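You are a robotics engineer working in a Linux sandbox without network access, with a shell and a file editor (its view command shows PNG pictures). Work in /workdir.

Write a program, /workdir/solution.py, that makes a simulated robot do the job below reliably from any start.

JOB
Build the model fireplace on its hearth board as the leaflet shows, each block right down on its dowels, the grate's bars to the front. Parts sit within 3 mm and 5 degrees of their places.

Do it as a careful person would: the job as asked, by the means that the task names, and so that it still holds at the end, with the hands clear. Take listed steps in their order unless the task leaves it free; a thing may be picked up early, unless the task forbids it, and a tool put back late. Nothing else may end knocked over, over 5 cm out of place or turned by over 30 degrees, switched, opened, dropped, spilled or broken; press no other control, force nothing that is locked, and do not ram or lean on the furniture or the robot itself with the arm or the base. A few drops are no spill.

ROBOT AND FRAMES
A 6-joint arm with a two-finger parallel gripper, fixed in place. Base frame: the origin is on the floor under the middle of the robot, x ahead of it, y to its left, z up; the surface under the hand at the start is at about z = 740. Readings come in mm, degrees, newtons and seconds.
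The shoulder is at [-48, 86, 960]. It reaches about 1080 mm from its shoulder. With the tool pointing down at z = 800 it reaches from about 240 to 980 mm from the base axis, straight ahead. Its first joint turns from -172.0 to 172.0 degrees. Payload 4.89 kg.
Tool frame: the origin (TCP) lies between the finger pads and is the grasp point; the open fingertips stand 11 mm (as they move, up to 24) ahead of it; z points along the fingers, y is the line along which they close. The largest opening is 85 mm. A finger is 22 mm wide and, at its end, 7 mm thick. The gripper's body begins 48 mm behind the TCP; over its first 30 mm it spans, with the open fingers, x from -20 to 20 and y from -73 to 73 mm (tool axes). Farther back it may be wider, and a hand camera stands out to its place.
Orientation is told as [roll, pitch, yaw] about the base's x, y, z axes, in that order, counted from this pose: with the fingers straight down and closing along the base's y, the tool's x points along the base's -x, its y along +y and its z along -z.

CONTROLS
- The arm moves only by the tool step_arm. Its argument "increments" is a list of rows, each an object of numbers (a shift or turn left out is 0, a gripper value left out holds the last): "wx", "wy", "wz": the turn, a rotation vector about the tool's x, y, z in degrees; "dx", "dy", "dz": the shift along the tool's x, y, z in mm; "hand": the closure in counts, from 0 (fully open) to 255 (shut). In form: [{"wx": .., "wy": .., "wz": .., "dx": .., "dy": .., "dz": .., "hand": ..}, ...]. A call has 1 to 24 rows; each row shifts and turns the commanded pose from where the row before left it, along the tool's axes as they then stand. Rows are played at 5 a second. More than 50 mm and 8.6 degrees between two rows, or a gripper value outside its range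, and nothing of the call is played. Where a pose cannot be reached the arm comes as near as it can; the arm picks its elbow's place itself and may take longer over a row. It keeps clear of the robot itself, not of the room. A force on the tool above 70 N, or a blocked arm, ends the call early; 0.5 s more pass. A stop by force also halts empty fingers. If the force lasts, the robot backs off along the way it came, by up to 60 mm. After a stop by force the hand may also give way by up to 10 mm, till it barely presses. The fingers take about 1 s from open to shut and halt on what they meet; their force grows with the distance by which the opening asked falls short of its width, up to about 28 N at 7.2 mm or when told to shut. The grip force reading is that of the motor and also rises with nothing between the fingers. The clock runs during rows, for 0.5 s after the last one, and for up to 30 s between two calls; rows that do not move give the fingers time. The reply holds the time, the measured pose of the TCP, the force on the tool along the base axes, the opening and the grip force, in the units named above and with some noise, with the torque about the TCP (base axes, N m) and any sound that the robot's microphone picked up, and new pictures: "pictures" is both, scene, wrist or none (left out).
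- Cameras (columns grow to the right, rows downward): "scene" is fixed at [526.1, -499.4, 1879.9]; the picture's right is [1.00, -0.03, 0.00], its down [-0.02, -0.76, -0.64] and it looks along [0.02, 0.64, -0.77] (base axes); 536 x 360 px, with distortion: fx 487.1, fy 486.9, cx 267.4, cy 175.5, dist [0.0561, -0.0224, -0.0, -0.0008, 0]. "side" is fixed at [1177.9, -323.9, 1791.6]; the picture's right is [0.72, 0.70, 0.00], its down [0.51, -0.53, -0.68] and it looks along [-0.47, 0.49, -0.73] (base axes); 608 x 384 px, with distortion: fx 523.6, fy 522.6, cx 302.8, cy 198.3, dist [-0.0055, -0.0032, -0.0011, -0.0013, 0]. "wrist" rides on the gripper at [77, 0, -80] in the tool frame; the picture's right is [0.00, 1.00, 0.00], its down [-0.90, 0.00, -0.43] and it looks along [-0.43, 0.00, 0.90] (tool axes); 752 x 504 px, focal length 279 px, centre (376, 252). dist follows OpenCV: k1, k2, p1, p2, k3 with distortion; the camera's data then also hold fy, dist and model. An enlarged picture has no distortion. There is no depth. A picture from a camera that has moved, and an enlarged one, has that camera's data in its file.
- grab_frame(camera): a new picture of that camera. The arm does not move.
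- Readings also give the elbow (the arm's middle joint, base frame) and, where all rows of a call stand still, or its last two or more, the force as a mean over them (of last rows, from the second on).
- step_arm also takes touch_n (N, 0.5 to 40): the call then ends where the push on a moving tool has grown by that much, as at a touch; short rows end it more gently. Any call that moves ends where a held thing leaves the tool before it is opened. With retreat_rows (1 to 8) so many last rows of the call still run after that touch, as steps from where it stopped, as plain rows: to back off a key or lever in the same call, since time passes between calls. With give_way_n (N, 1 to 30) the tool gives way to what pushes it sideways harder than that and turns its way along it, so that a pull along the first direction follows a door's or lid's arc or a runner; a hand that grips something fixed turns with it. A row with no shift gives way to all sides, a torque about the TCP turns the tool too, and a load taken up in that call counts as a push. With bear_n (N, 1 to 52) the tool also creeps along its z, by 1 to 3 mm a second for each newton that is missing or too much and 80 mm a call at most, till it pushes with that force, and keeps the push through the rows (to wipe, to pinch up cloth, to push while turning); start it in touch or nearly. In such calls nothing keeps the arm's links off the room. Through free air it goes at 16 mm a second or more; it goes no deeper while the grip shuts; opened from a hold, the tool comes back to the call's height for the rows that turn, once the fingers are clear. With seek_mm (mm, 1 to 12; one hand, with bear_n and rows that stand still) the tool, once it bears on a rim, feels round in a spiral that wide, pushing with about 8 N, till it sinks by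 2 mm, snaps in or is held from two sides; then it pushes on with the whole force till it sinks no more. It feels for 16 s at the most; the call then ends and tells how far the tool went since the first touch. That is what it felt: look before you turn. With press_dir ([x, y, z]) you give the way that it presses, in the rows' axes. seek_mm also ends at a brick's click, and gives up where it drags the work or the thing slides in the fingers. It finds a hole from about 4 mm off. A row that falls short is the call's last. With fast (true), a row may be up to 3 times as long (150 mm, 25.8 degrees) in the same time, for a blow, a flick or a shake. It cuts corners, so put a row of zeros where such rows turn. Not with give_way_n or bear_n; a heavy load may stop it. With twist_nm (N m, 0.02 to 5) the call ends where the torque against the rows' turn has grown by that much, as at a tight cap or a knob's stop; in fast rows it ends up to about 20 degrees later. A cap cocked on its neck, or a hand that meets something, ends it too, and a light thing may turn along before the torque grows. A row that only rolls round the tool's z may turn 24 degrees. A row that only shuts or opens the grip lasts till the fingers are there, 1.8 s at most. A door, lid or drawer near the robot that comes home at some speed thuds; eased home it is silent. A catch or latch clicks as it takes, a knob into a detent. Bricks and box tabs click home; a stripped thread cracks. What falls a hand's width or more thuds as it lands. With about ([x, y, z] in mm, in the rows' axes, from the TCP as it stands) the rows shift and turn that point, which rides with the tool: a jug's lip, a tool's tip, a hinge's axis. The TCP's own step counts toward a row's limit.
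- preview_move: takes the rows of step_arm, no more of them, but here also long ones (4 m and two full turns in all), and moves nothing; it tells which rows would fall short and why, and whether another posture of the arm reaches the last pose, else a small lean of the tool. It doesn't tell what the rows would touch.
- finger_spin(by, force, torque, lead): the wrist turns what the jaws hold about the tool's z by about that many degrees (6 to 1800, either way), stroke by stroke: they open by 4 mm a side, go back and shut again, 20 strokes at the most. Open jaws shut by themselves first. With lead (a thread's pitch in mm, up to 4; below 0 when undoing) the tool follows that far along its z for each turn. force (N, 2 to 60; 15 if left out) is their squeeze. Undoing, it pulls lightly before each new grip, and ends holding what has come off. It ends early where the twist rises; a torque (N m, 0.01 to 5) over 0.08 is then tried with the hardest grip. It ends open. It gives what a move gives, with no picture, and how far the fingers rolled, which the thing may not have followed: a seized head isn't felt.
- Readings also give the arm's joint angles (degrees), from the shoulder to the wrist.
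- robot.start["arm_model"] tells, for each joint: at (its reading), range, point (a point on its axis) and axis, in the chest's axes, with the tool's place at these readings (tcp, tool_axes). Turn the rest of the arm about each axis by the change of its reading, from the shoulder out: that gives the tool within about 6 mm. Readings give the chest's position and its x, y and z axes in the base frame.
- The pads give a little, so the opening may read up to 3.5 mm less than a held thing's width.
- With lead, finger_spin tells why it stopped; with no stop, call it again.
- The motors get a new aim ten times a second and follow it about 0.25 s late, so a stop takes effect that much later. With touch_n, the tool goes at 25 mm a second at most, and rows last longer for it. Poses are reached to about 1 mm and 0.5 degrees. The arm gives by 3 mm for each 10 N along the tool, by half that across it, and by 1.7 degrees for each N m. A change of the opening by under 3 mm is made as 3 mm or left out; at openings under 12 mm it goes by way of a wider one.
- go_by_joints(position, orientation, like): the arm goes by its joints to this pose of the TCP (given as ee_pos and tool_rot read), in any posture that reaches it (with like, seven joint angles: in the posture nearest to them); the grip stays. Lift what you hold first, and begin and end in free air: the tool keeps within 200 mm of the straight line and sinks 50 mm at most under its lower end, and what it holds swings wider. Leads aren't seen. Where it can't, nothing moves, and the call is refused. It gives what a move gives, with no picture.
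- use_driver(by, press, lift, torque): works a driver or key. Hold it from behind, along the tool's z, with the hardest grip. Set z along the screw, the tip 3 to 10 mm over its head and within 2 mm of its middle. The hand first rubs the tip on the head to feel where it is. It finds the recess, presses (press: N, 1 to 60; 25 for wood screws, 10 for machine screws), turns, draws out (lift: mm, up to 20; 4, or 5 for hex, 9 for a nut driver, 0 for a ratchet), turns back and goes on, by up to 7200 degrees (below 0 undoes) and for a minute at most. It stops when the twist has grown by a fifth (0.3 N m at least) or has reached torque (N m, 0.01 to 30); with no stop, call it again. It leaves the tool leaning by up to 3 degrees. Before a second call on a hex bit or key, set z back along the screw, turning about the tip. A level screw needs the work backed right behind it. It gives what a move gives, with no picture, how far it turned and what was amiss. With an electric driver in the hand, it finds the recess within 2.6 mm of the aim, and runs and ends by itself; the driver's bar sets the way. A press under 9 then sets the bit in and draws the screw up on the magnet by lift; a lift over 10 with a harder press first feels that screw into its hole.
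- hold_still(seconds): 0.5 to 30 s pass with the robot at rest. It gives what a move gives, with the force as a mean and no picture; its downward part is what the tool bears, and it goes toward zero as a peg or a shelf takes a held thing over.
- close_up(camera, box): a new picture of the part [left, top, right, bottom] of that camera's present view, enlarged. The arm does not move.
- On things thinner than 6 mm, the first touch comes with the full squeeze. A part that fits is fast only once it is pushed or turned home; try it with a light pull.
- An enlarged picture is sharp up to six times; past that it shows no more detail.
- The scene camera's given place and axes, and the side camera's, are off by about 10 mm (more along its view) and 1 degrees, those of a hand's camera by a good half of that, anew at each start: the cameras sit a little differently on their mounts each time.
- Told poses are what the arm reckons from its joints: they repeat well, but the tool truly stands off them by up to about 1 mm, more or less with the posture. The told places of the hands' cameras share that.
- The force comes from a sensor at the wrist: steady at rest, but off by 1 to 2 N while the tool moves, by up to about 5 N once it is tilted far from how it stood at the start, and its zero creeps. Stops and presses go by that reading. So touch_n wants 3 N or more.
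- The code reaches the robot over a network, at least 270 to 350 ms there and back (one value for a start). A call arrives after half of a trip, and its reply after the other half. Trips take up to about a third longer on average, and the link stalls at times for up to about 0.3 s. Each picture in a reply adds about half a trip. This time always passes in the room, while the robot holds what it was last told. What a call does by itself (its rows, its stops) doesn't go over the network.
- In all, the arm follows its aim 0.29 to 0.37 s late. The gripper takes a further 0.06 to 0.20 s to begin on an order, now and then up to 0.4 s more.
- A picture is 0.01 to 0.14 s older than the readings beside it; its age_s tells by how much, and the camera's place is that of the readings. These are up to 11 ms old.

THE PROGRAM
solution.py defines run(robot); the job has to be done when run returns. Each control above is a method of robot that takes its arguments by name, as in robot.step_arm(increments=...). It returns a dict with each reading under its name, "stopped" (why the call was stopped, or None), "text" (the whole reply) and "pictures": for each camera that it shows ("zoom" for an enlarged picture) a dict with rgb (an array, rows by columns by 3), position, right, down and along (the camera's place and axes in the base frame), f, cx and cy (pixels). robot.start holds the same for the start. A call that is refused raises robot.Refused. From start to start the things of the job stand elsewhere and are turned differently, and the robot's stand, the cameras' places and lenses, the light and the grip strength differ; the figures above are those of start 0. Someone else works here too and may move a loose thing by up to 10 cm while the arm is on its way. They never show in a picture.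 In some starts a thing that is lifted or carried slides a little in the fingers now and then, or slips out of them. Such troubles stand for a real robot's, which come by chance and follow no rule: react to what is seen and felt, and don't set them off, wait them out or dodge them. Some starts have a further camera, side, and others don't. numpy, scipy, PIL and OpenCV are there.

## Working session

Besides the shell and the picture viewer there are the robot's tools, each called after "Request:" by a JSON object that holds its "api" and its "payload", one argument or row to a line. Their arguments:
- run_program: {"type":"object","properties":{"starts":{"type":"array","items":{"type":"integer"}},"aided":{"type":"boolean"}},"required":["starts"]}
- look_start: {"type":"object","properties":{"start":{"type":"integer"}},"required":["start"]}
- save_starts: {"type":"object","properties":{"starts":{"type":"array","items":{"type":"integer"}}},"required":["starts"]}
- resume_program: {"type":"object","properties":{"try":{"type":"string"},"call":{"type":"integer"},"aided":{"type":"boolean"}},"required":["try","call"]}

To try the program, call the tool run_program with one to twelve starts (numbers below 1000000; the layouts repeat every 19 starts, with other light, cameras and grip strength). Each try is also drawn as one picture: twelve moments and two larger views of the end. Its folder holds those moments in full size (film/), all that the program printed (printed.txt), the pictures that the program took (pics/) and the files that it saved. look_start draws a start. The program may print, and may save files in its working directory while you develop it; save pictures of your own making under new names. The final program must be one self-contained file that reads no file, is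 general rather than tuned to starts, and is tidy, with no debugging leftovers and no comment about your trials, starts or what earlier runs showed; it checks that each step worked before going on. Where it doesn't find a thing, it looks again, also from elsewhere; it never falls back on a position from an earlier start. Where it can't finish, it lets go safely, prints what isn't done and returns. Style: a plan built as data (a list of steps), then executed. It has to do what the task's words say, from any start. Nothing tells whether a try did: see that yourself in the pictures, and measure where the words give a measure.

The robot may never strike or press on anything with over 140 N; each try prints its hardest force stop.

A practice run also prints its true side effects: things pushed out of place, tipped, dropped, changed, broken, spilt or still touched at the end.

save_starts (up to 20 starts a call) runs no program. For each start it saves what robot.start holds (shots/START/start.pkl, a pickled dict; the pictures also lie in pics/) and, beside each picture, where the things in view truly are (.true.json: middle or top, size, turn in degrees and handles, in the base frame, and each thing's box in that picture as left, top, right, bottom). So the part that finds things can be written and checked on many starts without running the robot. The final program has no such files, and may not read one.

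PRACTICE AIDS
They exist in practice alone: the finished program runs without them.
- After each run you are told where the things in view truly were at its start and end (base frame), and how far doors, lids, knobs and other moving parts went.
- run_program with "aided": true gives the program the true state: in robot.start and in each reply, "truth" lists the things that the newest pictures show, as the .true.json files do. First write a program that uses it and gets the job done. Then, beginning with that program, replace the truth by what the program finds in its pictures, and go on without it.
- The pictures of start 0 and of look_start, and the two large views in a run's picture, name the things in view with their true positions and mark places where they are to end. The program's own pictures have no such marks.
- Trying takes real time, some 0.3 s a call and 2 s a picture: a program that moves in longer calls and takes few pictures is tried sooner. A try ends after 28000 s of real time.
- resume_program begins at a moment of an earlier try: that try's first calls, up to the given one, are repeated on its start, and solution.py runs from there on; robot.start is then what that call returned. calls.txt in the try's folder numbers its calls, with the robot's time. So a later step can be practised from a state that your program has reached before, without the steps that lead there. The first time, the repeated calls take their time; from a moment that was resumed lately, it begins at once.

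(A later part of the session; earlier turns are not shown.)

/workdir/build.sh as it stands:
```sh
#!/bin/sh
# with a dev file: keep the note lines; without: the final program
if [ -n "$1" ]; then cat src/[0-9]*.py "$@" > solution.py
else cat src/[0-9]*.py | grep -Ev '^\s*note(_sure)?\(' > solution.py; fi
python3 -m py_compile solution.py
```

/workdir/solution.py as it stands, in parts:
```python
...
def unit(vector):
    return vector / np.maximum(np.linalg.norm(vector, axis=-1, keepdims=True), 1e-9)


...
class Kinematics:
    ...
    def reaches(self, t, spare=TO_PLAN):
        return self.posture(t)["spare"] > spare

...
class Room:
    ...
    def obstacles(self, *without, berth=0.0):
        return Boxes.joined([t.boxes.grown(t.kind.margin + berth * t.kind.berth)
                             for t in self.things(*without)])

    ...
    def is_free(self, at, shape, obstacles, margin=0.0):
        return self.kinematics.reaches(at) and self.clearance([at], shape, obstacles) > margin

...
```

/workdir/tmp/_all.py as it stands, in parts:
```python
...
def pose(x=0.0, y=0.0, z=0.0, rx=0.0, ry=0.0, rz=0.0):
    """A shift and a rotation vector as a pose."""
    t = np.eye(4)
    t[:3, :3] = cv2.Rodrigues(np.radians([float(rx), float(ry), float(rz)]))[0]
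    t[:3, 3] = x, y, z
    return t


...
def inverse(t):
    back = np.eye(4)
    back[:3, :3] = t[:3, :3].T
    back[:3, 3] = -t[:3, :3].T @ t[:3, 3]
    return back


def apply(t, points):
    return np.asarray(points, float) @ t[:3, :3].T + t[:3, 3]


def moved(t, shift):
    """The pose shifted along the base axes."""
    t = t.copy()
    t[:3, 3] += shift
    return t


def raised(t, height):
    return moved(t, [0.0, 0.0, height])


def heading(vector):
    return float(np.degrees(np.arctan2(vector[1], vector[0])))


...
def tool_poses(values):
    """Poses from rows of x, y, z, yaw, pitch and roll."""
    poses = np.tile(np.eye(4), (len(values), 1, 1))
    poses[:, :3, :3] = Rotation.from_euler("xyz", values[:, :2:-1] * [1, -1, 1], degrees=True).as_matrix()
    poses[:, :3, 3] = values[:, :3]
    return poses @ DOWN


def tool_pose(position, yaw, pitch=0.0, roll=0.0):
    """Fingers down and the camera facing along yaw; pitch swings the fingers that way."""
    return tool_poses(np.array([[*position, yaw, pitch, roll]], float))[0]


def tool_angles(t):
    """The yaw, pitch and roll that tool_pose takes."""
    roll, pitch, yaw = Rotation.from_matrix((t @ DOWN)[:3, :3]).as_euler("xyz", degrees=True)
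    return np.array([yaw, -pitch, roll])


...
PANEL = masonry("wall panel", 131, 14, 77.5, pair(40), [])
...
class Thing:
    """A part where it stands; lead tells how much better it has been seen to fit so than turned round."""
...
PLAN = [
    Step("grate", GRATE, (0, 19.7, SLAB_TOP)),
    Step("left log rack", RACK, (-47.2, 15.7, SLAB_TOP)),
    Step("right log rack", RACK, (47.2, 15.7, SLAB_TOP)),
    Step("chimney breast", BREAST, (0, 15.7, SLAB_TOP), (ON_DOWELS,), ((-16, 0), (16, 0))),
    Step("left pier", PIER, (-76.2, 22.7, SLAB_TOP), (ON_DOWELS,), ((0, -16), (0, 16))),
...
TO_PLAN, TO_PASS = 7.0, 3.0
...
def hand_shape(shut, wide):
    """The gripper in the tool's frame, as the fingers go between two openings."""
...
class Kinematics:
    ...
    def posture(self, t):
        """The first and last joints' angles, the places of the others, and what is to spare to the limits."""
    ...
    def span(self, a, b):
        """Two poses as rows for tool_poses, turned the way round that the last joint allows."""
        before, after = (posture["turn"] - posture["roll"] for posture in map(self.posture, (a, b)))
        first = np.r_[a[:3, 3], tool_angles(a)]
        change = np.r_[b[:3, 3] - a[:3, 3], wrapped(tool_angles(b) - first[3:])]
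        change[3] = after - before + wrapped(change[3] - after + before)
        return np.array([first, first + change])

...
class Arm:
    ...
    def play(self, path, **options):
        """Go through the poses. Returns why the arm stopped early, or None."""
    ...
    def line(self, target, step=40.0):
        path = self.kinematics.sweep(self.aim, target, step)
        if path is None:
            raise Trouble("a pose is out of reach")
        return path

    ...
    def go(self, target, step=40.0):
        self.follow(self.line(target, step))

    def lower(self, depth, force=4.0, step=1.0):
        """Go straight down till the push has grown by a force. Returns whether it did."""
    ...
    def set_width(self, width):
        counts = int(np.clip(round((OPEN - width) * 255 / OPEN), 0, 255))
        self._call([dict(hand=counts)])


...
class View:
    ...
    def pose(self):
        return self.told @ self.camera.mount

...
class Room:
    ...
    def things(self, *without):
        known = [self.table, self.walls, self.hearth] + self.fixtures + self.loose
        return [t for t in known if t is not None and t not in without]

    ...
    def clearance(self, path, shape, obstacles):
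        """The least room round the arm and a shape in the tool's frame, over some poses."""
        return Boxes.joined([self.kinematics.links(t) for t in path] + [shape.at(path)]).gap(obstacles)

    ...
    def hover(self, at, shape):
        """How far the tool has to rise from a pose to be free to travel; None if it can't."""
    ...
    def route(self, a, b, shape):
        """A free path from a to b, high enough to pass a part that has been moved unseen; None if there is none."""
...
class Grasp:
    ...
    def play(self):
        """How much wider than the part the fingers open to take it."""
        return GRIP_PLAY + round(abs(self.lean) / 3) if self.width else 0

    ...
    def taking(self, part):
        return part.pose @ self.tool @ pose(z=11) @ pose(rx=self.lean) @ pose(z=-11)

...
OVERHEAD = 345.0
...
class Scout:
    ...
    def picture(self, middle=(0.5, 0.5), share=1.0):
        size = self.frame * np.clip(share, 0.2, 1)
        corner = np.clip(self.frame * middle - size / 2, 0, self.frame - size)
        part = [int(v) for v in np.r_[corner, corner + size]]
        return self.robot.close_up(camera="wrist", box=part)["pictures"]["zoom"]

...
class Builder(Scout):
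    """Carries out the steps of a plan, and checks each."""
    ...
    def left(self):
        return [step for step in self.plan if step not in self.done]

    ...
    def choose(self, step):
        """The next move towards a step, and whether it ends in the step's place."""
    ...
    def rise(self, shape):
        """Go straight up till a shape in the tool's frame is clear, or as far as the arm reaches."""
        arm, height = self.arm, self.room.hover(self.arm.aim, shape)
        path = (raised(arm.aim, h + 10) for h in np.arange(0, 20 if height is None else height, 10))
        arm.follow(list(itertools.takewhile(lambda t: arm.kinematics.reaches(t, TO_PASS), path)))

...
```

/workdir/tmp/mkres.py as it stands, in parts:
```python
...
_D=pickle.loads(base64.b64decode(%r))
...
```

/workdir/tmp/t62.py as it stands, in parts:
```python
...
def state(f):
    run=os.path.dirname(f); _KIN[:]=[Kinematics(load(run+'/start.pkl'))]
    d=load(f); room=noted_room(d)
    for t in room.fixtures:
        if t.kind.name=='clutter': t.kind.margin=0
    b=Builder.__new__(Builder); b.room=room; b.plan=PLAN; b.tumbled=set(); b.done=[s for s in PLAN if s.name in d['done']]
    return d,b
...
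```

```bash
cd /workdir
python3 tmp/sum.py runs/031_start313 | sed -E 's/S#[0-9]+:[0-9]+\/[0-9.]+//g' | head -12 | cut -c1-200; grep -E "== |gripped" runs/031_start313/log.txt | sed -n 3,12p | cut -c1-150; echo; tail -32 runs/031_start316/log.txt | grep -v "fell short" | cut -c1-170; sed -n '/^ 6[89] /,/^160 /p' runs/031_start316/log.txt | grep "== " | cut -c1-130
```

```text
== runs/031_start313
  cal 0.8 7.3  fallen wall panel#4 0.27 [1.2, 1.0, 2.2, 9.7] fallen wall panel#5 0.31 [1.9, -0.3, -1.3, 9.9] fallen wall panel#6 0.79 [7.2, 0.0, 0.0, 10.0] 
c53 grate LOOK#9 [269.0] AWKWARD fire grate#14 0.0 [32.2, -85.7, 0.0, 0.0, 0.0, 46.5] TROUBLE fall  fallen fire grate#17 0.77 [7.7, -0.0, -0.0, 10.0] 
c95 grate (shift)... stand 0.3
c115 grate (shift): stand -0.1
c133 grate (shift) held#42 0.92 (0.0 0.0 0.0)  [-0.3 0.4 -1.7] y -0 t 0.... stand -0.8
c153 grate (shift)..... stand 0.4
c174 grate (shift)..: stand -0.1
c193 grate (shift).: stand 0.4
c211 grate (shift): stand -0.6
c228 grate (shift)..: stand 0.4
c247 grate (shift)... stand 0.4
 19 c95 == grate   0.00 [90.0, -0.0, 0.0, 0.0, 0.0, 71.3, 43.0, 43.0, 0.0, 0.0, 10.0] 
 23 c105 gripped    0.00 [] true-est(tool) [0.1, 0.3, -0.6] yaw -0 tilt 0
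 29 c115 == grate   0.00 [-90.0, -0.0, 0.0, 0.0, 0.0, 71.3, 43.0, 43.0, 0.0, 0.0, 10.0] 
 33 c125 gripped    0.00 [] true-est(tool) [0.1, 0.3, -0.8] yaw 0 tilt 0
 37 c133 == grate   0.00 [-90.0, -0.0, 0.0, 0.0, 0.0, 71.3, 43.0, 43.0, 0.0, 0.0, 10.0] 
 41 c142 gripped    0.00 [] true-est(tool) [-0.7, 0.0, -1.5] yaw -0 tilt 0
 48 c153 == grate   0.00 [-90.0, -0.0, 0.0, 0.0, 0.0, 71.3, 43.0, 43.0, 0.0, 0.0, 10.0] 
 52 c162 gripped    0.00 [] true-est(tool) [0.5, -0.3, -0.8] yaw 0 tilt 0
 60 c174 == grate   0.00 [-90.0, -0.0, 0.0, 0.0, 0.0, 71.3, 43.0, 43.0, 0.0, 0.0, 10.0] 
 64 c183 gripped    0.00 [] true-est(tool) [0.4, 0.3, -1.2] yaw 0 tilt 0

385 c1319 settle     0.76 [0.3, -0.5, -0.1, -0.2, -0.0, 0.2] 
386 c1320 settle     0.29 [-0.3, 0.3, -0.0, -0.2, -0.0, 0.2] 
387 c1321 stand      1.00 [0.3] 
388 c1323 == wall panel 0.00 [151.0, -0.0, 90.0, 22.7, 12.6, 38.7, 45.7, 76.3, 0.0, 10.0, 0.0] 
389 c1325 lookout    0.00 [] 
390 c1328 pre        0.82 [0.7, 0.0, -0.4, 0.0, 0.2, 0.0, 20.0] true-est(tool) [0.6, 0.1, -0.4] yaw -0 tilt 90
391 c1331 grip       0.00 [0.1, 0.5, 0.2, -0.2, -0.1, -0.1] 
392 c1332 gripped    0.00 [] true-est(tool) [-0.1, -0.2, 0.1] yaw 0 tilt 90
393 c1335 held       0.80 [0.0, 0.0, 0.0, 0.0, 0.0, 0.0] true-est(tool) [-0.1, 0.3, 0.0] yaw -59 tilt 90
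394 c1337 settle     0.40 [0.2, -0.3, -0.2, 0.2, -0.1, -0.0] 
395 c1338 settle     0.36 [0.3, -0.3, -0.1, 0.2, -0.1, -0.0] 
396 c1339 stand      1.00 [-0.1] 
397 c1341 == wall panel 0.00 [0.0, -61.0, 0.0, 74.0, 0.0, 26.5, 56.1, 89.4, 10.0, -0.0, 0.0] 
398 c1345 lookout    0.00 [] 
399 c1348 pre        0.91 [0.0, 0.4, -0.3, -0.1, 0.0, -0.0, 20.0] true-est(tool) [0.1, 0.1, 0.5] yaw -90 tilt 90
400 c1351 grip       -0.10 [0.0, -0.2, 0.3, -0.1, -0.1, -0.3] 
401 c1352 gripped    0.00 [] true-est(tool) [0.5, -0.8, 1.0] yaw -2 tilt 91
402 c1355 held       0.49 [0.0, 0.0, 0.0, 0.0, 0.0, 0.0] true-est(tool) [0.5, -0.4, 0.9] yaw 1 tilt 0
403 c1358 settle     0.31 [0.2, 0.3, -0.2, 0.1, -0.4, -0.2] 
404 c1359 stand      1.00 [0.8] 
405 c1361 == wall panel 1.00 [180.0, -0.0, 0.0, 48.0, -0.0, 75.7, 43.0, 113.5, 0.0, 0.0, 10.0] 
406 c1362 TROUBLE there is no free way for the hand 0.00 [] 
 73 c299 == right log rack 0.00 [0.0, -37.0, 180.0, -10.6, 0.0, -17.7, 38.2, 44.5, 0.0, 0.0, -10.0] 
 88 c327 == right log rack 0.00 [0.0, 90.0, 0.0, -12.9, -0.0, 10.5, 43.0, 43.0, -10.0, 0.0, 0.0] 
 99 c348 == right log rack 0.00 [180.0, -61.0, -0.0, -15.2, -0.0, 25.1, 43.0, 35.4, -10.0, 0.0, 0.0] 
110 c370 == right log rack 1.00 [180.0, -0.0, 0.0, 0.0, 0.0, 32.9, 30.3, 30.3, 0.0, 0.0, 10.0] 
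113 c375 == right log rack 0.00 [0.0, -29.0, 180.0, -11.6, 0.0, -7.4, 35.8, 41.6, 0.0, 0.0, -10.0] 
121 c392 == right log rack 0.00 [180.0, -61.0, -0.0, -15.2, 0.0, 25.1, 43.0, 35.4, -10.0, 0.0, 0.0] 
135 c418 == right log rack 1.00 [-0.0, -0.0, 0.0, 0.0, 0.0, 32.9, 30.3, 30.3, 0.0, 0.0, 10.0] 
138 c424 == right log rack 1.00 [180.0, -0.0, 0.0, 0.0, 0.0, 32.9, 30.3, 30.3, 0.0, 0.0, 10.0] 
157 c470 == chimney breast 1.00 [-0.0, -0.0, 0.0, 0.0, 0.0, 74.2, 43.0, 51.3, 0.0, 0.0, 10.0] 
```

```bash
cd /workdir && ls runs/031_start316 | tail -5 | tr '\n' ' '; tail -14 runs/031_start316/calls.txt | tr '\n' ';'; cat > tmp/t65.py <<'E'
__name__='x'
exec(open('/workdir/tmp/t62.py').read())
d,b=state('/workdir/runs/031_start316/n402_held.pkl'); room=b.room; K=room.kinematics
at=d['views'][0][1][1]; print(at[:3,3],tool_angles(at),apply(inverse(room.table.pose),at[:3,3]), heading(room.table.pose[:,0]))
hand=hand_shape(21,21).boxes
for h in (-89,0,20,40,60,100,140):
    t=raised(at,h); p=K.posture(t)
    print(h,round(p['turn']),round(p['roll']),round(p['spare']),[j.round().tolist() for j in p['joints']],'sing %.2f'%(p['across']@t[:3,2]),[(x.kind.name,round(room.clearance([t],hand,x.boxes))) for x in room.things() if room.clearance([t],hand,x.boxes)<30])
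E
python3 tmp/t65.py
```

```text
n402_held.pkl pics printed.txt solution.py start.pkl 1360 4096.7 s step_arm;1361 4099.0 s step_arm;1362 4111.5 s step_arm;1363 4144.6 s step_arm;1364 4153.4 s step_arm;1365 4162.3 s step_arm;1366 4171.1 s step_arm;1367 4177.8 s step_arm;1368 4186.6 s step_arm;1369 4192.9 s step_arm;1370 4201.8 s step_arm;1371 4210.4 s step_arm;1372 4219.1 s step_arm;1373 4220.3 s step_arm;[ 98.9 495.5 856. ] [-135.1  -61.     0. ] [-499.92 -224.62  116.3 ] -44.89999999999997
-89 86 -157 36 [[84.0, 358.0, 1188.0], [79.0, 278.0, 804.0], [-55.0, 287.0, 804.0], [-51.0, 346.0, 884.0]] sing -0.58 [('table', 6), ('walls', 15)]
0 86 -157 11 [[78.0, 273.0, 1285.0], [79.0, 278.0, 893.0], [-55.0, 287.0, 893.0], [-51.0, 346.0, 973.0]] sing -0.58 [('walls', 15)]
20 86 -157 7 [[77.0, 249.0, 1304.0], [79.0, 278.0, 913.0], [-55.0, 287.0, 913.0], [-51.0, 346.0, 993.0]] sing -0.58 [('walls', 15)]
40 86 -157 5 [[75.0, 224.0, 1321.0], [79.0, 278.0, 933.0], [-55.0, 287.0, 933.0], [-51.0, 346.0, 1013.0]] sing -0.58 [('walls', 15)]
60 86 -157 4 [[73.0, 197.0, 1336.0], [79.0, 278.0, 953.0], [-55.0, 287.0, 953.0], [-51.0, 346.0, 1033.0]] sing -0.58 [('walls', 15)]
100 86 -157 5 [[69.0, 142.0, 1361.0], [79.0, 278.0, 993.0], [-55.0, 287.0, 993.0], [-51.0, 346.0, 1073.0]] sing -0.58 [('walls', 15)]
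140 86 -157 13 [[66.0, 88.0, 1376.0], [79.0, 278.0, 1033.0], [-55.0, 287.0, 1033.0], [-51.0, 346.0, 1113.0]] sing -0.58 [('walls', 15)]
```

View /workdir/runs/031_start316/film.png

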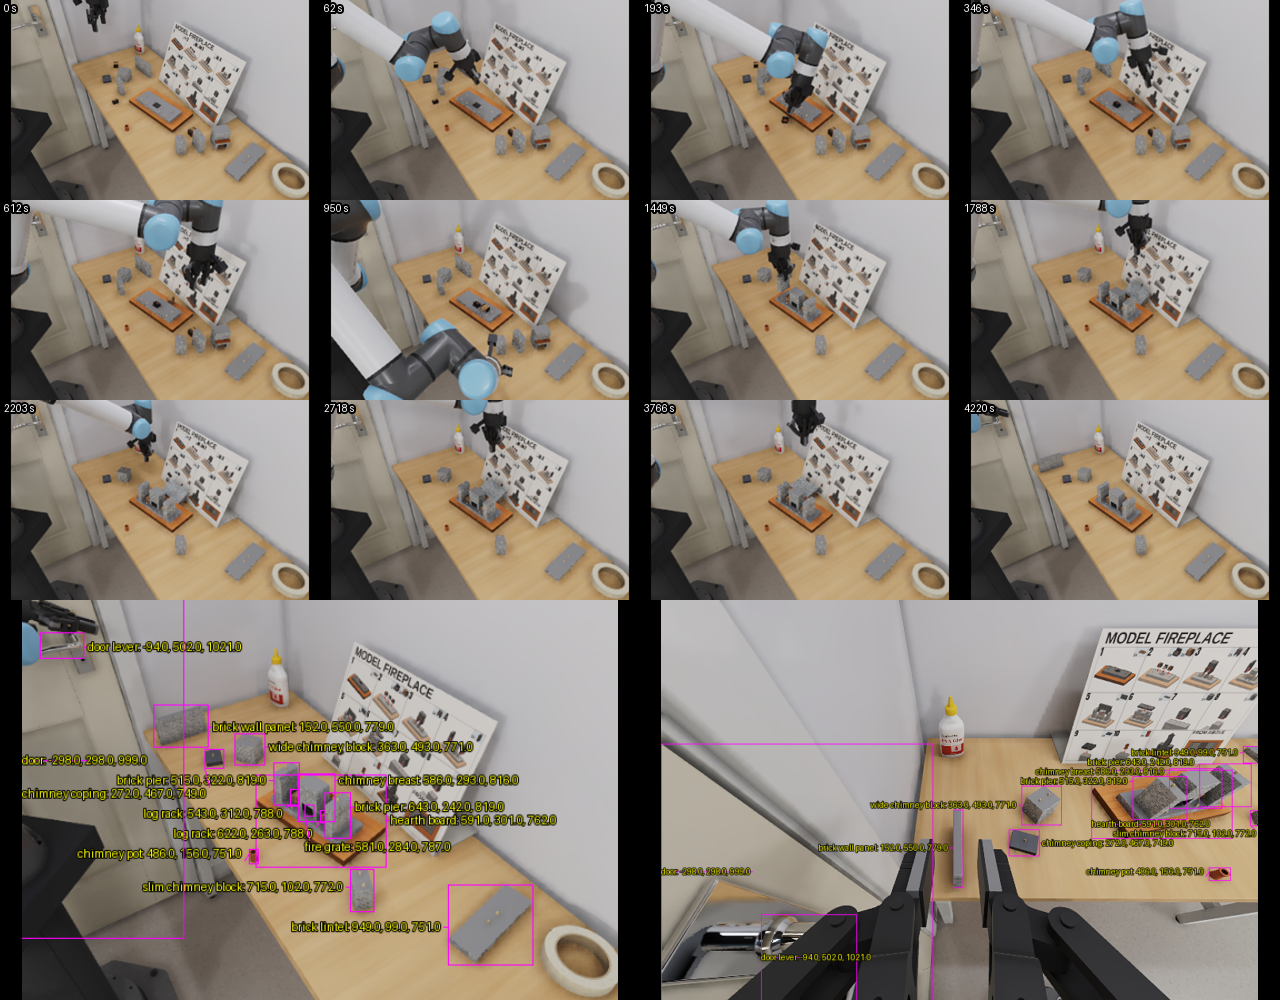

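```bash
cd /workdir && python3 - <<'E'
import pickle
s=pickle.load(open('/workdir/runs/031_start316/start.pkl','rb')); print(s['arm_model']['range'], s['arm_model']['at'])
E
cat > tmp/h_exp1.py <<'E'
def run(robot):
    b=Builder(robot,PLAN); arm=b.arm; b.truth=robot.start['truth']
    def T(name):
        b.picture(); return [t for t in b.truth if t['name'].endswith(name)][0]
    arm.set_width(0)
    for name,h,force,mode in [('fire grate',13,6,'bear'),('fire grate',13,14,'bear'),('chimney coping',19,6,'bear'),('chimney coping',19,6,'plain'),('fire grate',13,6,'plain')]:
        t=T(name); c=np.array(t['centre']); 
        arm.go(tool_pose([*c[:2],900],45)); t=T(name); c=np.array(t['centre']); arm.go(tool_pose([*c[:2],740+h+24+20],45))
        arm.lower(30,4); way=np.array([-0.707,0.707,0])*15*(1 if force==6 and mode=='bear' else -1); z=arm.at[2,3]
        if mode=='bear':
            s=arm.play([arm.aim]*4+arm.line(moved(arm.aim,way),2),bear_n=force)
        else:
            arm.go(raised(arm.aim,-2.5)); s=arm.play(arm.line(moved(arm.aim,way),2))
        f=arm.reading['force']; z2=arm.at[2,3]; txt=arm.reading['text'][:150]
        if mode=='bear': arm.aim=raised(arm.aim,z2-arm.aim[2,3])
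        arm.go(raised(arm.aim,110)); print(name,mode,force,s,f,round(z2-z,1),np.round(arm.at[:3,3]-arm.aim[:3,3],1),'moved',np.array(T(name)['centre'])-c)
    arm.go(tool_pose([250,450,1000],45)); arm.go(tool_pose([200,450,950],-135.1,-30)); arm.go(tool_pose([105,490,856],-135.1,-61))
    for k in range(4):
        t0=arm.reading['time_s']; aim=raised(arm.aim,20); s=arm.play([raised(arm.aim,10),aim])
        print(s,np.round(arm.at[:3,3]-aim[:3,3],1),arm.reading['joint angles'],round(arm.kinematics.posture(aim)['spare']),round(arm.reading['time_s']-t0,1),arm.reading['force'])
        if s: print(arm.reading['text'][:400]); break
E
./build.sh tmp/hooks.py tmp/h_exp1.py
```

```text
[[-170.0, 170.0], [-95.0, 112.0], [0.0, 0.0], [2.0, 164.0], [-66.0, 273.0], [-170.0, 170.0], [-175.0, 175.0]] [52.78, 7.05, 0.0, 100.35, 107.41, 90.01, 52.77]
```

Request:
{"api": "run_program", "payload": {
  "starts": [316],
  "aided": true
}}

```text
start 316: the program crashed; ended at 89 s after 46 calls; force stops 0; side effects: none; picture: runs/032_start316/film.png
truly, at the start (base frame, mm): hearth board middle [593.0, 303.0, 762.0], turned 148.0 degrees; log rack middle [275.0, 597.0, 751.0], turned 110.0 degrees; brick pier middle [381.0, 383.0, 782.0], turned -142.0 degrees; log rack middle [750.0, 190.0, 751.0], turned -133.0 degrees; brick pier middle [778.0, 124.0, 782.0], turned -142.0 degrees; fire grate middle [380.0, 305.0, 750.0], turned -137.0 degrees; chimney breast middle [857.0, 160.0, 779.0], turned 22.0 degrees; brick wall panel middle [442.0, 570.0, 779.0], turned -39.0 degrees; brick lintel middle [949.0, 99.0, 751.0], turned -126.0 degrees; wide chimney block middle [363.0, 493.0, 771.0], turned -10.0 degrees; slim chimney block middle [715.0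, 102.0, 772.0], turned -68.0 degrees; chimney coping middle [272.0, 467.0, 749.0], turned -63.0 degrees; chimney pot middle [486.0, 156.0, 751.0], turned -144.0 degrees; door lever middle [-94.0, 502.0, 1021.0], turned to -0.0 degrees (shut 0.0, open 40.0); glue bottle middle [360.0, 785.0, 827.0], turned -35.0 degrees
truly, at the end (base frame, mm): hearth board middle [593.0, 303.0, 762.0], turned 148.0 degrees; log rack middle [275.0, 597.0, 751.0], turned 110.0 degrees; brick pier middle [381.0, 383.0, 782.0], turned -142.0 degrees; log rack middle [750.0, 190.0, 751.0], turned -133.0 degrees; brick pier middle [778.0, 124.0, 782.0], turned -142.0 degrees; fire grate middle [390.0, 298.0, 750.0], turned -135.0 degrees; chimney breast middle [857.0, 160.0, 779.0], turned 22.0 degrees; brick wall panel middle [442.0, 570.0, 779.0], turned -39.0 degrees; brick lintel middle [949.0, 99.0, 751.0], turned -126.0 degrees; wide chimney block middle [363.0, 493.0, 771.0], turned -10.0 degrees; slim chimney block middle [715.0, 102.0, 772.0], turned -68.0 degrees; chimney coping middle [275.0, 467.0, 749.0], turned -62.0 degrees; chimney pot middle [486.0, 156.0, 751.0], turned -144.0 degrees; door lever middle [-94.0, 502.0, 1021.0], turned to -0.0 degrees (shut 0.0, open 40.0); glue bottle middle [360.0, 785.0, 827.0], turned -35.0 degrees
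truly, parts that move: door lever turns from 0 (shut) to 40 (open) degrees: -0 at the start, -0 to -0 on the way, -0 at the end
fire grate bear 6 None [-2.0, -0.6, 7.8] -0.3 [-0.1  0.  -1.4] moved [-9. 10.  0.]
fire grate bear 14 None [-5.7, 5.3, 13.7] 0.1 [-0.1 -0.2 -2.6] moved [ 9. -8.  0.]
chimney coping bear 6 None [1.9, -1.5, 7.0] 0.1 [ 0.1 -0.4 -1.8] moved [-8. 10.  0.]
chimney coping plain 6 None [-0.5, 0.2, 4.8] -0.3 [-0.1 -0.5 -1. ] moved [ 11. -10.   0.]
fire grate plain 6 None [-4.8, 3.3, 9.7] 0.1 [-0.   0.1 -0.5] moved [10. -9.  0.]
Traceback (most recent call last):
  File "solution.py", line 2346, in run
    arm.go(tool_pose([250,450,1000],45)); arm.go(tool_pose([200,450,950],-135.1,-30)); arm.go(tool_pose([105,490,856],-135.1,-61))
                                                                                       ~~~~~~^^^^^^^^^^^^^^^^^^^^^^^^^^^^^^^^^^^^^
  File "solution.py", line 598, in go
    self.follow(self.line(target, step))
                ~~~~~~~~~^^^^^^^^^^^^^^
  File "solution.py", line 586, in line
    raise Trouble("a pose is out of reach")
<run_path>.Trouble: a pose is out of reach
```

```bash
cd /workdir && cat > tmp/h_exp1.py <<'E'
def run(robot):
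    global TO_PASS; TO_PASS=-60
    b=Builder(robot,PLAN); arm=b.arm
    arm.set_width(21)
    arm.go(tool_pose([300,500,1000],45)); arm.go(tool_pose([250,520,950],-135.1,-30)); arm.go(tool_pose([160,556,880],-135.1,-61)); arm.go(tool_pose([99,495.5,856],-135.1,-61))
    for k in range(6):
        t0=arm.reading['time_s']; aim=raised(arm.aim,20); s=arm.play([raised(arm.aim,10),aim])
        print(s,np.round(arm.at[:3,3]-aim[:3,3],1),arm.reading['joint angles'],round(arm.kinematics.posture(aim)['spare']),round(arm.reading['time_s']-t0,1),arm.reading['force'],arm.reading['text'][:60].replace('\n',' '))
        if s: print(arm.reading['text'][:400]); break
E
./build.sh tmp/hooks.py tmp/h_exp1.py; cat >> tmp/t65.py <<'E'
d,b=state('/workdir/runs/031_start316/n402_held.pkl'); room=b.room
room.loose.append(Thing(PANEL,raised(d['pose'],-89))); print('hover',room.hover(at,hand))
E
python3 tmp/t65.py | tail -1; ls runs/031_start316/pics | tail -3
```

```text
hover 0.16995669354879306
996_zoom.png
998_zoom.json
998_zoom.png
```

Request:
{"api": "run_program", "payload": {
  "starts": [316],
  "aided": true
}}

```text
start 316: the program ran to its end; ended at 24 s after 12 calls; force stops 0; side effects: none; picture: runs/033_start316/film.png
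truly, at the start (base frame, mm): hearth board middle [593.0, 303.0, 762.0], turned 148.0 degrees; log rack middle [275.0, 597.0, 751.0], turned 110.0 degrees; brick pier middle [381.0, 383.0, 782.0], turned -142.0 degrees; log rack middle [750.0, 190.0, 751.0], turned -133.0 degrees; brick pier middle [778.0, 124.0, 782.0], turned -142.0 degrees; fire grate middle [380.0, 305.0, 750.0], turned -137.0 degrees; chimney breast middle [857.0, 160.0, 779.0], turned 22.0 degrees; brick wall panel middle [442.0, 570.0, 779.0], turned -39.0 degrees; brick lintel middle [949.0, 99.0, 751.0], turned -126.0 degrees; wide chimney block middle [363.0, 493.0, 771.0], turned -10.0 degrees; slim chimney block middle [715.0, 102.0, 772.0], turned -68.0 degrees; chimney coping middle [272.0, 467.0, 749.0], turned -63.0 degrees; chimney pot middle [486.0, 156.0, 751.0], turned -144.0 degrees; door lever middle [-94.0, 502.0, 1021.0], turned to -0.0 degrees (shut 0.0, open 40.0); glue bottle middle [360.0, 785.0, 827.0], turned -35.0 degrees
truly, at the end (base frame, mm): hearth board middle [593.0, 303.0, 762.0], turned 148.0 degrees; log rack middle [275.0, 597.0, 751.0], turned 110.0 degrees; brick pier middle [381.0, 383.0, 782.0], turned -142.0 degrees; log rack middle [750.0, 190.0, 751.0], turned -133.0 degrees; brick pier middle [778.0, 124.0, 782.0], turned -142.0 degrees; fire grate middle [380.0, 305.0, 750.0], turned -137.0 degrees; chimney breast middle [857.0, 160.0, 779.0], turned 22.0 degrees; brick wall panel middle [442.0, 570.0, 779.0], turned -39.0 degrees; brick lintel middle [949.0, 99.0, 751.0], turned -126.0 degrees; wide chimney block middle [363.0, 493.0, 771.0], turned -10.0 degrees; slim chimney block middle [715.0, 102.0, 772.0], turned -68.0 degrees;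 chimney coping middle [272.0, 467.0, 749.0], turned -63.0 degrees; chimney pot middle [486.0, 156.0, 751.0], turned -144.0 degrees; door lever middle [-94.0, 502.0, 1021.0], turned to -0.0 degrees (shut 0.0, open 40.0); glue bottle middle [360.0, 785.0, 827.0], turned -35.0 degrees; door middle [-298.0, 298.0, 999.0], turned to 0.0 degrees (shut 0.0, open 100.0)
truly, parts that move: door lever turns from 0 (shut) to 40 (open) degrees: -0 at the start, -0 to -0 on the way, -0 at the end; door turns from 0 (shut) to 100 (open) degrees: 0 at the start, 0 to 0 on the way, 0 at the end
None [ 0.4 -0.2 -0.6] [86.0, 36.1, 0.0, 139.9, 229.6, 125.0, -157.1] 7 1.4 [-0.9, -1.2, -1.4] time_s: 16.4 ee_pos: [99.5, 495.3, 875.4] tool_rot: [0.1, 61
None [0.3 0.2 0.3] [86.0, 31.8, 0.0, 140.2, 225.7, 125.0, -157.1] 5 1.4 [-0.9, -0.9, -1.7] time_s: 17.8 ee_pos: [99.4, 495.6, 896.2] tool_rot: [0.0, 61
None [ 0.4  0.2 -0.7] [86.0, 27.8, 0.0, 140.4, 221.9, 125.0, -157.1] 3 1.4 [-1.0, -1.1, -1.3] time_s: 19.2 ee_pos: [99.5, 495.7, 915.3] tool_rot: [0.0, 61
None [-0.6  0.  -0.5] [86.2, 23.6, 0.0, 140.4, 217.5, 125.2, -157.0] 4 1.4 [-0.5, -1.3, -1.0] time_s: 20.6 ee_pos: [98.5, 495.5, 935.4] tool_rot: [0.1, 60
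None [-0.7  0.1  0.1] [86.2, 19.5, 0.0, 140.1, 213.2, 125.1, -157.0] 5 1.4 [-1.1, -0.9, -1.7] time_s: 22.0 ee_pos: [98.4, 495.6, 956.0] tool_rot: [0.0, 61
None [-0.4  0.1 -0.3] [86.1, 15.7, 0.0, 139.7, 209.0, 125.1, -157.0] 8 1.4 [-0.5, -1.1, -1.2] time_s: 23.4 ee_pos: [98.6, 495.6, 975.6] tool_rot: [0.1, 61
```

```bash
cd /workdir && python3 tmp/mkres.py runs/031_start316/n402_held.pkl && cat > tmp/h_exp1.py <<'E'
def run(robot):
    print(robot.start['text'][:500])
    b=Builder(robot,PLAN); arm=b.arm
    b.room.loose.append(Thing(PANEL,raised(_D['pose'],-89)))
    for k in range(3):
        t0=arm.reading['time_s']; print('hover',b.room.hover(arm.aim,b.hand().boxes))
        try: b.rise(b.hand().boxes)
        except Trouble as e: print(e)
        print(round(arm.reading['time_s']-t0,1),arm.reading['text'][:420].replace('\n',' | '))
E
./build.sh tmp/hooks.py tmp/res.py tmp/h_exp1.py
```

```text
(no output)
```

Request:
{"api": "resume_program", "payload": {
  "try": "031_start316",
  "call": 1362
}}

```text
start 316: the program ran to its end; ended at 4114 s after 3 calls; force stops 0; side effects: none; picture: runs/034_start316/film.png
truly, at the start (base frame, mm): hearth board middle [593.0, 303.0, 762.0], turned 148.0 degrees; log rack middle [275.0, 597.0, 751.0], turned 110.0 degrees; brick pier middle [381.0, 383.0, 782.0], turned -142.0 degrees; log rack middle [750.0, 190.0, 751.0], turned -133.0 degrees; brick pier middle [778.0, 124.0, 782.0], turned -142.0 degrees; fire grate middle [380.0, 305.0, 750.0], turned -137.0 degrees; chimney breast middle [857.0, 160.0, 779.0], turned 22.0 degrees; brick wall panel middle [442.0, 570.0, 779.0], turned -39.0 degrees; brick lintel middle [949.0, 99.0, 751.0], turned -126.0 degrees; wide chimney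 block middle [363.0, 493.0, 771.0], turned -10.0 degrees; slim chimney block middle [715.0, 102.0, 772.0], turned -68.0 degrees; chimney coping middle [272.0, 467.0, 749.0], turned -63.0 degrees; chimney pot middle [486.0, 156.0, 751.0], turned -144.0 degrees; door lever middle [-94.0, 502.0, 1021.0], turned to -0.0 degrees (shut 0.0, open 40.0); glue bottle middle [360.0, 785.0, 827.0], turned -35.0 degrees
truly, at the end (base frame, mm): hearth board middle [591.0, 301.0, 762.0], turned 148.0 degrees; log rack middle [543.0, 312.0, 788.0], turned 148.0 degrees; brick pier middle [515.0, 322.0, 819.0], turned 148.0 degrees; log rack middle [622.0, 263.0, 788.0], turned 148.0 degrees; brick pier middle [643.0, 242.0, 819.0], turned 148.0 degrees; fire grate middle [581.0, 284.0, 787.0], turned 148.0 degrees; chimney breast middle [586.0, 293.0, 816.0], turned 148.0 degrees; brick wall panel middle [152.0, 550.0, 779.0], turned 46.0 degrees; brick lintel middle [949.0, 99.0, 751.0], turned -126.0 degrees; wide chimney block middle [363.0, 493.0, 771.0], turned -10.0 degrees; slim chimney block middle [715.0, 102.0, 772.0], turned -68.0 degrees; chimney coping middle [272.0, 467.0, 749.0], turned -63.0 degrees; chimney pot middle [486.0, 156.0, 751.0], turned -144.0 degrees; door lever middle [-94.0, 502.0, 1021.0], turned to -0.0 degrees (shut 0.0, open 40.0); glue bottle middle [360.0, 785.0, 827.0], turned -35.0 degrees
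truly, parts that move: door lever turns from 0 (shut) to 40 (open) degrees: -0 at the start, -0 to -0 on the way, -0 at the end
time_s: 4111.5
ee_pos: [99.0, 496.2, 855.9]
tool_rot: [-0.3, 61.5, -135.4]
force: [-1.9, -2.7, 0.0]
mean force: [-1.87, -2.64, -0.12]
torque: [0.16, -0.18, 0.02]
width: 24.4
grip_force: 0.0
joint angles: [86.2, 40.7, 0.0, 139.0, 233.9, 125.4, -157.1]
elbow: [71.0, 276.9, 1281.9]
joints allow a turn about the tool's z of: [330.0, -10.0]
chest position: [0.0, -0.0, 960.1]
chest axes: [[1.0, 0.0, 0.0], [0.0, 1.0, 0.0], [0.0, 0.0, 1.0]]
hover 0.0868671640187304
2.6 time_s: 4114.1 | ee_pos: [99.1, 496.3, 866.1] | tool_rot: [-0.3, 61.5, -135.4] | force: [-2.1, -2.6, 0.2] | torque: [0.15, -0.2, 0.0] | width: 24.4 | grip_force: 0.1 | joint angles: [86.2, 38.6, 0.0, 139.3, 232.1, 125.4, -157.1] | elbow: [69.9, 264.9, 1291.9] | joints allow a turn about the tool's z of: [330.0, -10.0] | chest position: [0.0, -0.1, 960.1] | chest axes: [[1.0, 0.0, 0.0], [0.0, 1.0, 0.0001], [0.0, -0.0001, 1.0]]
hover 0
0.0 time_s: 4114.1 | ee_pos: [99.1, 496.3, 866.1] | tool_rot: [-0.3, 61.5, -135.4] | force: [-2.1, -2.6, 0.2] | torque: [0.15, -0.2, 0.0] | width: 24.4 | grip_force: 0.1 | joint angles: [86.2, 38.6, 0.0, 139.3, 232.1, 125.4, -157.1] | elbow: [69.9, 264.9, 1291.9] | joints allow a turn about the tool's z of: [330.0, -10.0] | chest position: [0.0, -0.1, 960.1] | chest axes: [[1.0, 0.0, 0.0], [0.0, 1.0, 0.0001], [0.0, -0.0001, 1.0]]
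hover 0
0.0 time_s: 4114.1 | ee_pos: [99.1, 496.3, 866.1] | tool_rot: [-0.3, 61.5, -135.4] | force: [-2.1, -2.6, 0.2] | torque: [0.15, -0.2, 0.0] | width: 24.4 | grip_force: 0.1 | joint angles: [86.2, 38.6, 0.0, 139.3, 232.1, 125.4, -157.1] | elbow: [69.9, 264.9, 1291.9] | joints allow a turn about the tool's z of: [330.0, -10.0] | chest position: [0.0, -0.1, 960.1] | chest axes: [[1.0, 0.0, 0.0], [0.0, 1.0, 0.0001], [0.0, -0.0001, 1.0]]
```

```bash
cd /workdir; cat > tmp/t65.py <<'E'
__name__='x'
exec(open('/workdir/tmp/t62.py').read())
d,b=state('/workdir/runs/031_start316/n402_held.pkl'); room=b.room; K=room.kinematics
at=d['views'][0][1][1]; hand=hand_shape(24,24).boxes
part=Thing(PANEL,raised(d['pose'],-89)); room.loose.append(part)
m,final=b.choose(b.left[0]); goal=raised(m.grasp.taking(part),m.lift); table=room.table
scan=table.pose @ tool_pose([-0.38 * table.kind.size[0], -0.1 * table.kind.size[1], OVERHEAD],180)
scan2=table.pose @ tool_pose([0,0, OVERHEAD],0)
for g in (goal,scan,scan2):
    t0=time.time(); path=room.route(at,g,hand); print('route',path and [round(K.posture(t)['roll']) for t in path],round(time.time()-t0,1))
    s=K.span(at,g); print(s[:,3:]); ps=tool_poses(s[0]+np.linspace(0,1,12)[:,None]*(s[1]-s[0])); print([(round(K.posture(t)['roll']),np.round(K.posture(t)['spare']).tolist()) for t in ps][:6])
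E
python3 tmp/t65.py
```

```text
route [-157, -157, -155, -154, -154, -155, -156, -157, -159, -160, -160, -160] 0.0
[[-135.1  -61.     0. ]
 [-135.1    0.     0. ]]
[(-157, 11.0), (-156, 12.0), (-155, 17.0), (-154, 28.0), (-154, 41.0), (-155, 41.0)]
route None 0.8
[[-135.1  -61.     0. ]
 [-224.9    0.     0. ]]
[(-157, 11.0), (-147, 29.0), (-136, 57.0), (-126, 81.0), (-117, 92.0), (-109, 109.0)]
route None 1.3
[[-135.1  -61.     0. ]
 [-404.9    0.     0. ]]
[(-157, 11.0), (-129, 39.0), (-99, 39.0), (-75, 61.0), (-58, 97.0), (-45, 141.0)]
```

```bash
cd /workdir && cat >> tmp/t65.py <<'E'
print('--')
for dz in (0,10):
  a=raised(at,dz)
  g=m.grasp.taking(part)
  for h in range(260,120,-20):
    t=raised(g,table.pose[2,3]+h-g[2,3]); p=room.is_free(t,hand,room.obstacles(berth=1)) and room.route(a,t,hand); print(h,p and len(p),end='; ')
  print()
  for along,back,side in [(-0.38, -0.1, 1), (-0.27, 0.2, 1), (-0.15, -0.1, 1), (0, 0, 1), (0, 0, -1)]:
    s=table.pose @ tool_pose([along * table.kind.size[0], back * table.kind.size[1], OVERHEAD],90 + 90 * side)
    inward = -unit(s[:3, 3] * [1, 1, 0])
    for t in [moved(s, inward * pull) for pull in range(0, 300, 15)]:
        if K.reaches(t,15) and room.is_free(t,hand,room.obstacles(berth=1)):
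            p=room.route(a,t,hand); print(along,side,p and [round(K.posture(t)['roll']) for t in p][::2]); break
E
python3 tmp/t65.py | sed -n '/--/,$p' | cut -c1-200; grep -n "c136[0-9]\|c137" runs/031_start316/log.txt | cut -c1-100 | head -5; grep -n "def look_out" -A12 runs/031_start316/solution.py | head -5;  ls runs/031_start316/pics | sort -n | tail -4; cat runs/031_start316/pics/$(ls runs/031_start316/pics | sort -n | grep json | tail -1) | head -c 400
```

```text
--
260 16; 240 15; 220 14; 200 14; 180 13; 160 8; 140 8; 
-0.38 1 None
-0.27 1 None
-0.15 1 [-157, -157, -157, -157, -153, -144, -136, -130, -124, -119, -115, -111, -107, -104, -104]
0 1 [-157, -157, -157, -157, -154, -148, -144, -140, -136, -133, -130, -126, -123, -119, -119]
0 -1 None
260 8; 240 8; 220 8; 200 8; 180 8; 160 8; 140 8; 
-0.38 1 None
-0.27 1 None
-0.15 1 [-153, -144, -136, -130, -124, -119, -115, -111, -107, -104]
0 1 [-157, -157, -157, -157, -154, -148, -144, -140, -136, -133, -130, -126, -123, -119, -119]
0 -1 None
405:405 c1361 == wall panel 1.00 [180.0, -0.0, 0.0, 48.0, -0.0, 75.7, 43.0, 113.5, 0.0, 0.0, 10.0] 
406:406 c1362 TROUBLE there is no free way for the hand 0.00 [] 
407:407 c1363 TROUBLE the arm fell short 0.00 [] 
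408:408 c1364 TROUBLE the arm fell short 0.00 [] 
409:409 c1365 TROUBLE the arm fell short 0.00 [] 
1843:    def look_out(self, at):
1844-        """From high over a pose, make sure that nothing has been moved since the last survey."""
1845-        poses = (raised(at, self.room.table.pose[2, 3] + height - at[2, 3]) for height in range(260, 120, -20))
1846-        fresh, self.fresh = self.fresh, False
1847-        if self.visit(poses):
1423_zoom.json
1423_zoom.png
1426_zoom.json
1426_zoom.png
{"position": [74.5, 471.5, 961.4], "right": [0.7053, -0.7089, 0.001], "down": [-0.5769, -0.5749, -0.5803], "along": [0.412, 0.4087, -0.8144], "f": 392.8, "cx": 388.7, "cy": 325.2, "age_s": 0.033}
```

```bash
cd /workdir && sed -i '/^print(.--.)/,$d' tmp/t65.py && cat >> tmp/t65.py <<'E'
print('--')
a=raised(at,10)
print('turned goal',room.route(at,goal@pose(rz=180),hand) is not None)
for along,back,side in [(-0.38, -0.1, 1), (-0.27, 0.2, 1), (-0.15, -0.1, 1)]:
    s=table.pose @ tool_pose([along * table.kind.size[0], back * table.kind.size[1], OVERHEAD],90 + 90 * side)
    inward = -unit(s[:3, 3] * [1, 1, 0])
    for pull in range(0,300,15):
        t=moved(s, inward * pull)
        if K.reaches(t,15) and room.is_free(t,hand,room.obstacles(berth=1)):
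            p=room.route(a,t,hand)
            if p:
                print(along,pull)
                for q in p[::3]:
                    P=K.posture(q); el,w1,w2,w3=P['joints']; fore=unit(w1-el); link=unit(w3-w2); up=unit(el-K.origin)
                    ang=lambda u,v:np.degrees(np.arctan2(np.cross(u,v)@P['across'],u@v))
                    print('  ',q[:3,3].round(),tool_angles(q).round(),round(P['turn']),round(ang(np.array([0,0,1.]),up)),round(ang(up,fore)),round(ang(fore,link)),round(P['roll']),round(P['spare']))
                break
E
python3 tmp/t65.py | sed -n '/--/,$p' | cut -c1-200 | head -30
```

```text
--
turned goal False
-0.27 135
   [ 99. 496. 897.] [-135.  -61.    0.] 86 32 140 -135 -157 5
   [ 99. 496. 991.] [-135.  -61.    0.] 86 13 139 -116 -157 12
   [  99.  496. 1085.] [-135.  -61.    0.] 86 -2 134 -96 -157 36
   [  35.  432. 1085.] [-135.  -61.    0.] 98 -9 139 -87 -147 15
   [ -28.  368. 1085.] [-135.  -61.    0.] 113 -15 140 -69 -130 7
   [  14.  367. 1085.] [-149.  -51.    0.] 105 -19 133 -43 -115 42
   [  57.  366. 1085.] [-163.  -42.    0.] 94 -20 126 -28 -106 72
   [  99.  365. 1085.] [-178.  -32.    0.] 83 -19 121 -18 -101 103
   [ 141.  364. 1085.] [168. -22.   0.] 71 -18 117 -12 -98 115
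   [ 184.  363. 1085.] [154. -13.   0.] 59 -16 113 -8 -95 126
   [ 226.  362. 1085.] [140.  -3.   0.] 48 -15 112 -7 -92 134
   [ 283.  404. 1085.] [135.  -0.   0.] 44 -6 104 -8 -91 168
   [ 346.  468. 1085.] [135.  -0.   0.] 44 6 92 -8 -91 169
-0.15 0
   [117. 490. 878.] [-140.  -58.    0.] 84 32 140 -131 -153 7
   [173. 474. 912.] [-154.  -48.    0.] 77 16 137 -99 -140 24
   [229. 459. 947.] [-168.  -39.    0.] 69 6 131 -70 -130 68
   [284. 443. 981.] [178. -29.   0.] 60 2 121 -48 -121 107
   [ 340.  427. 1016.] [163. -19.   0.] 50 2 111 -31 -115 121
   [ 395.  411. 1050.] [149. -10.   0.] 40 4 101 -18 -109 132
   [ 451.  395. 1085.] [135.  -0.   0.] 31 7 91 -8 -104 143
```

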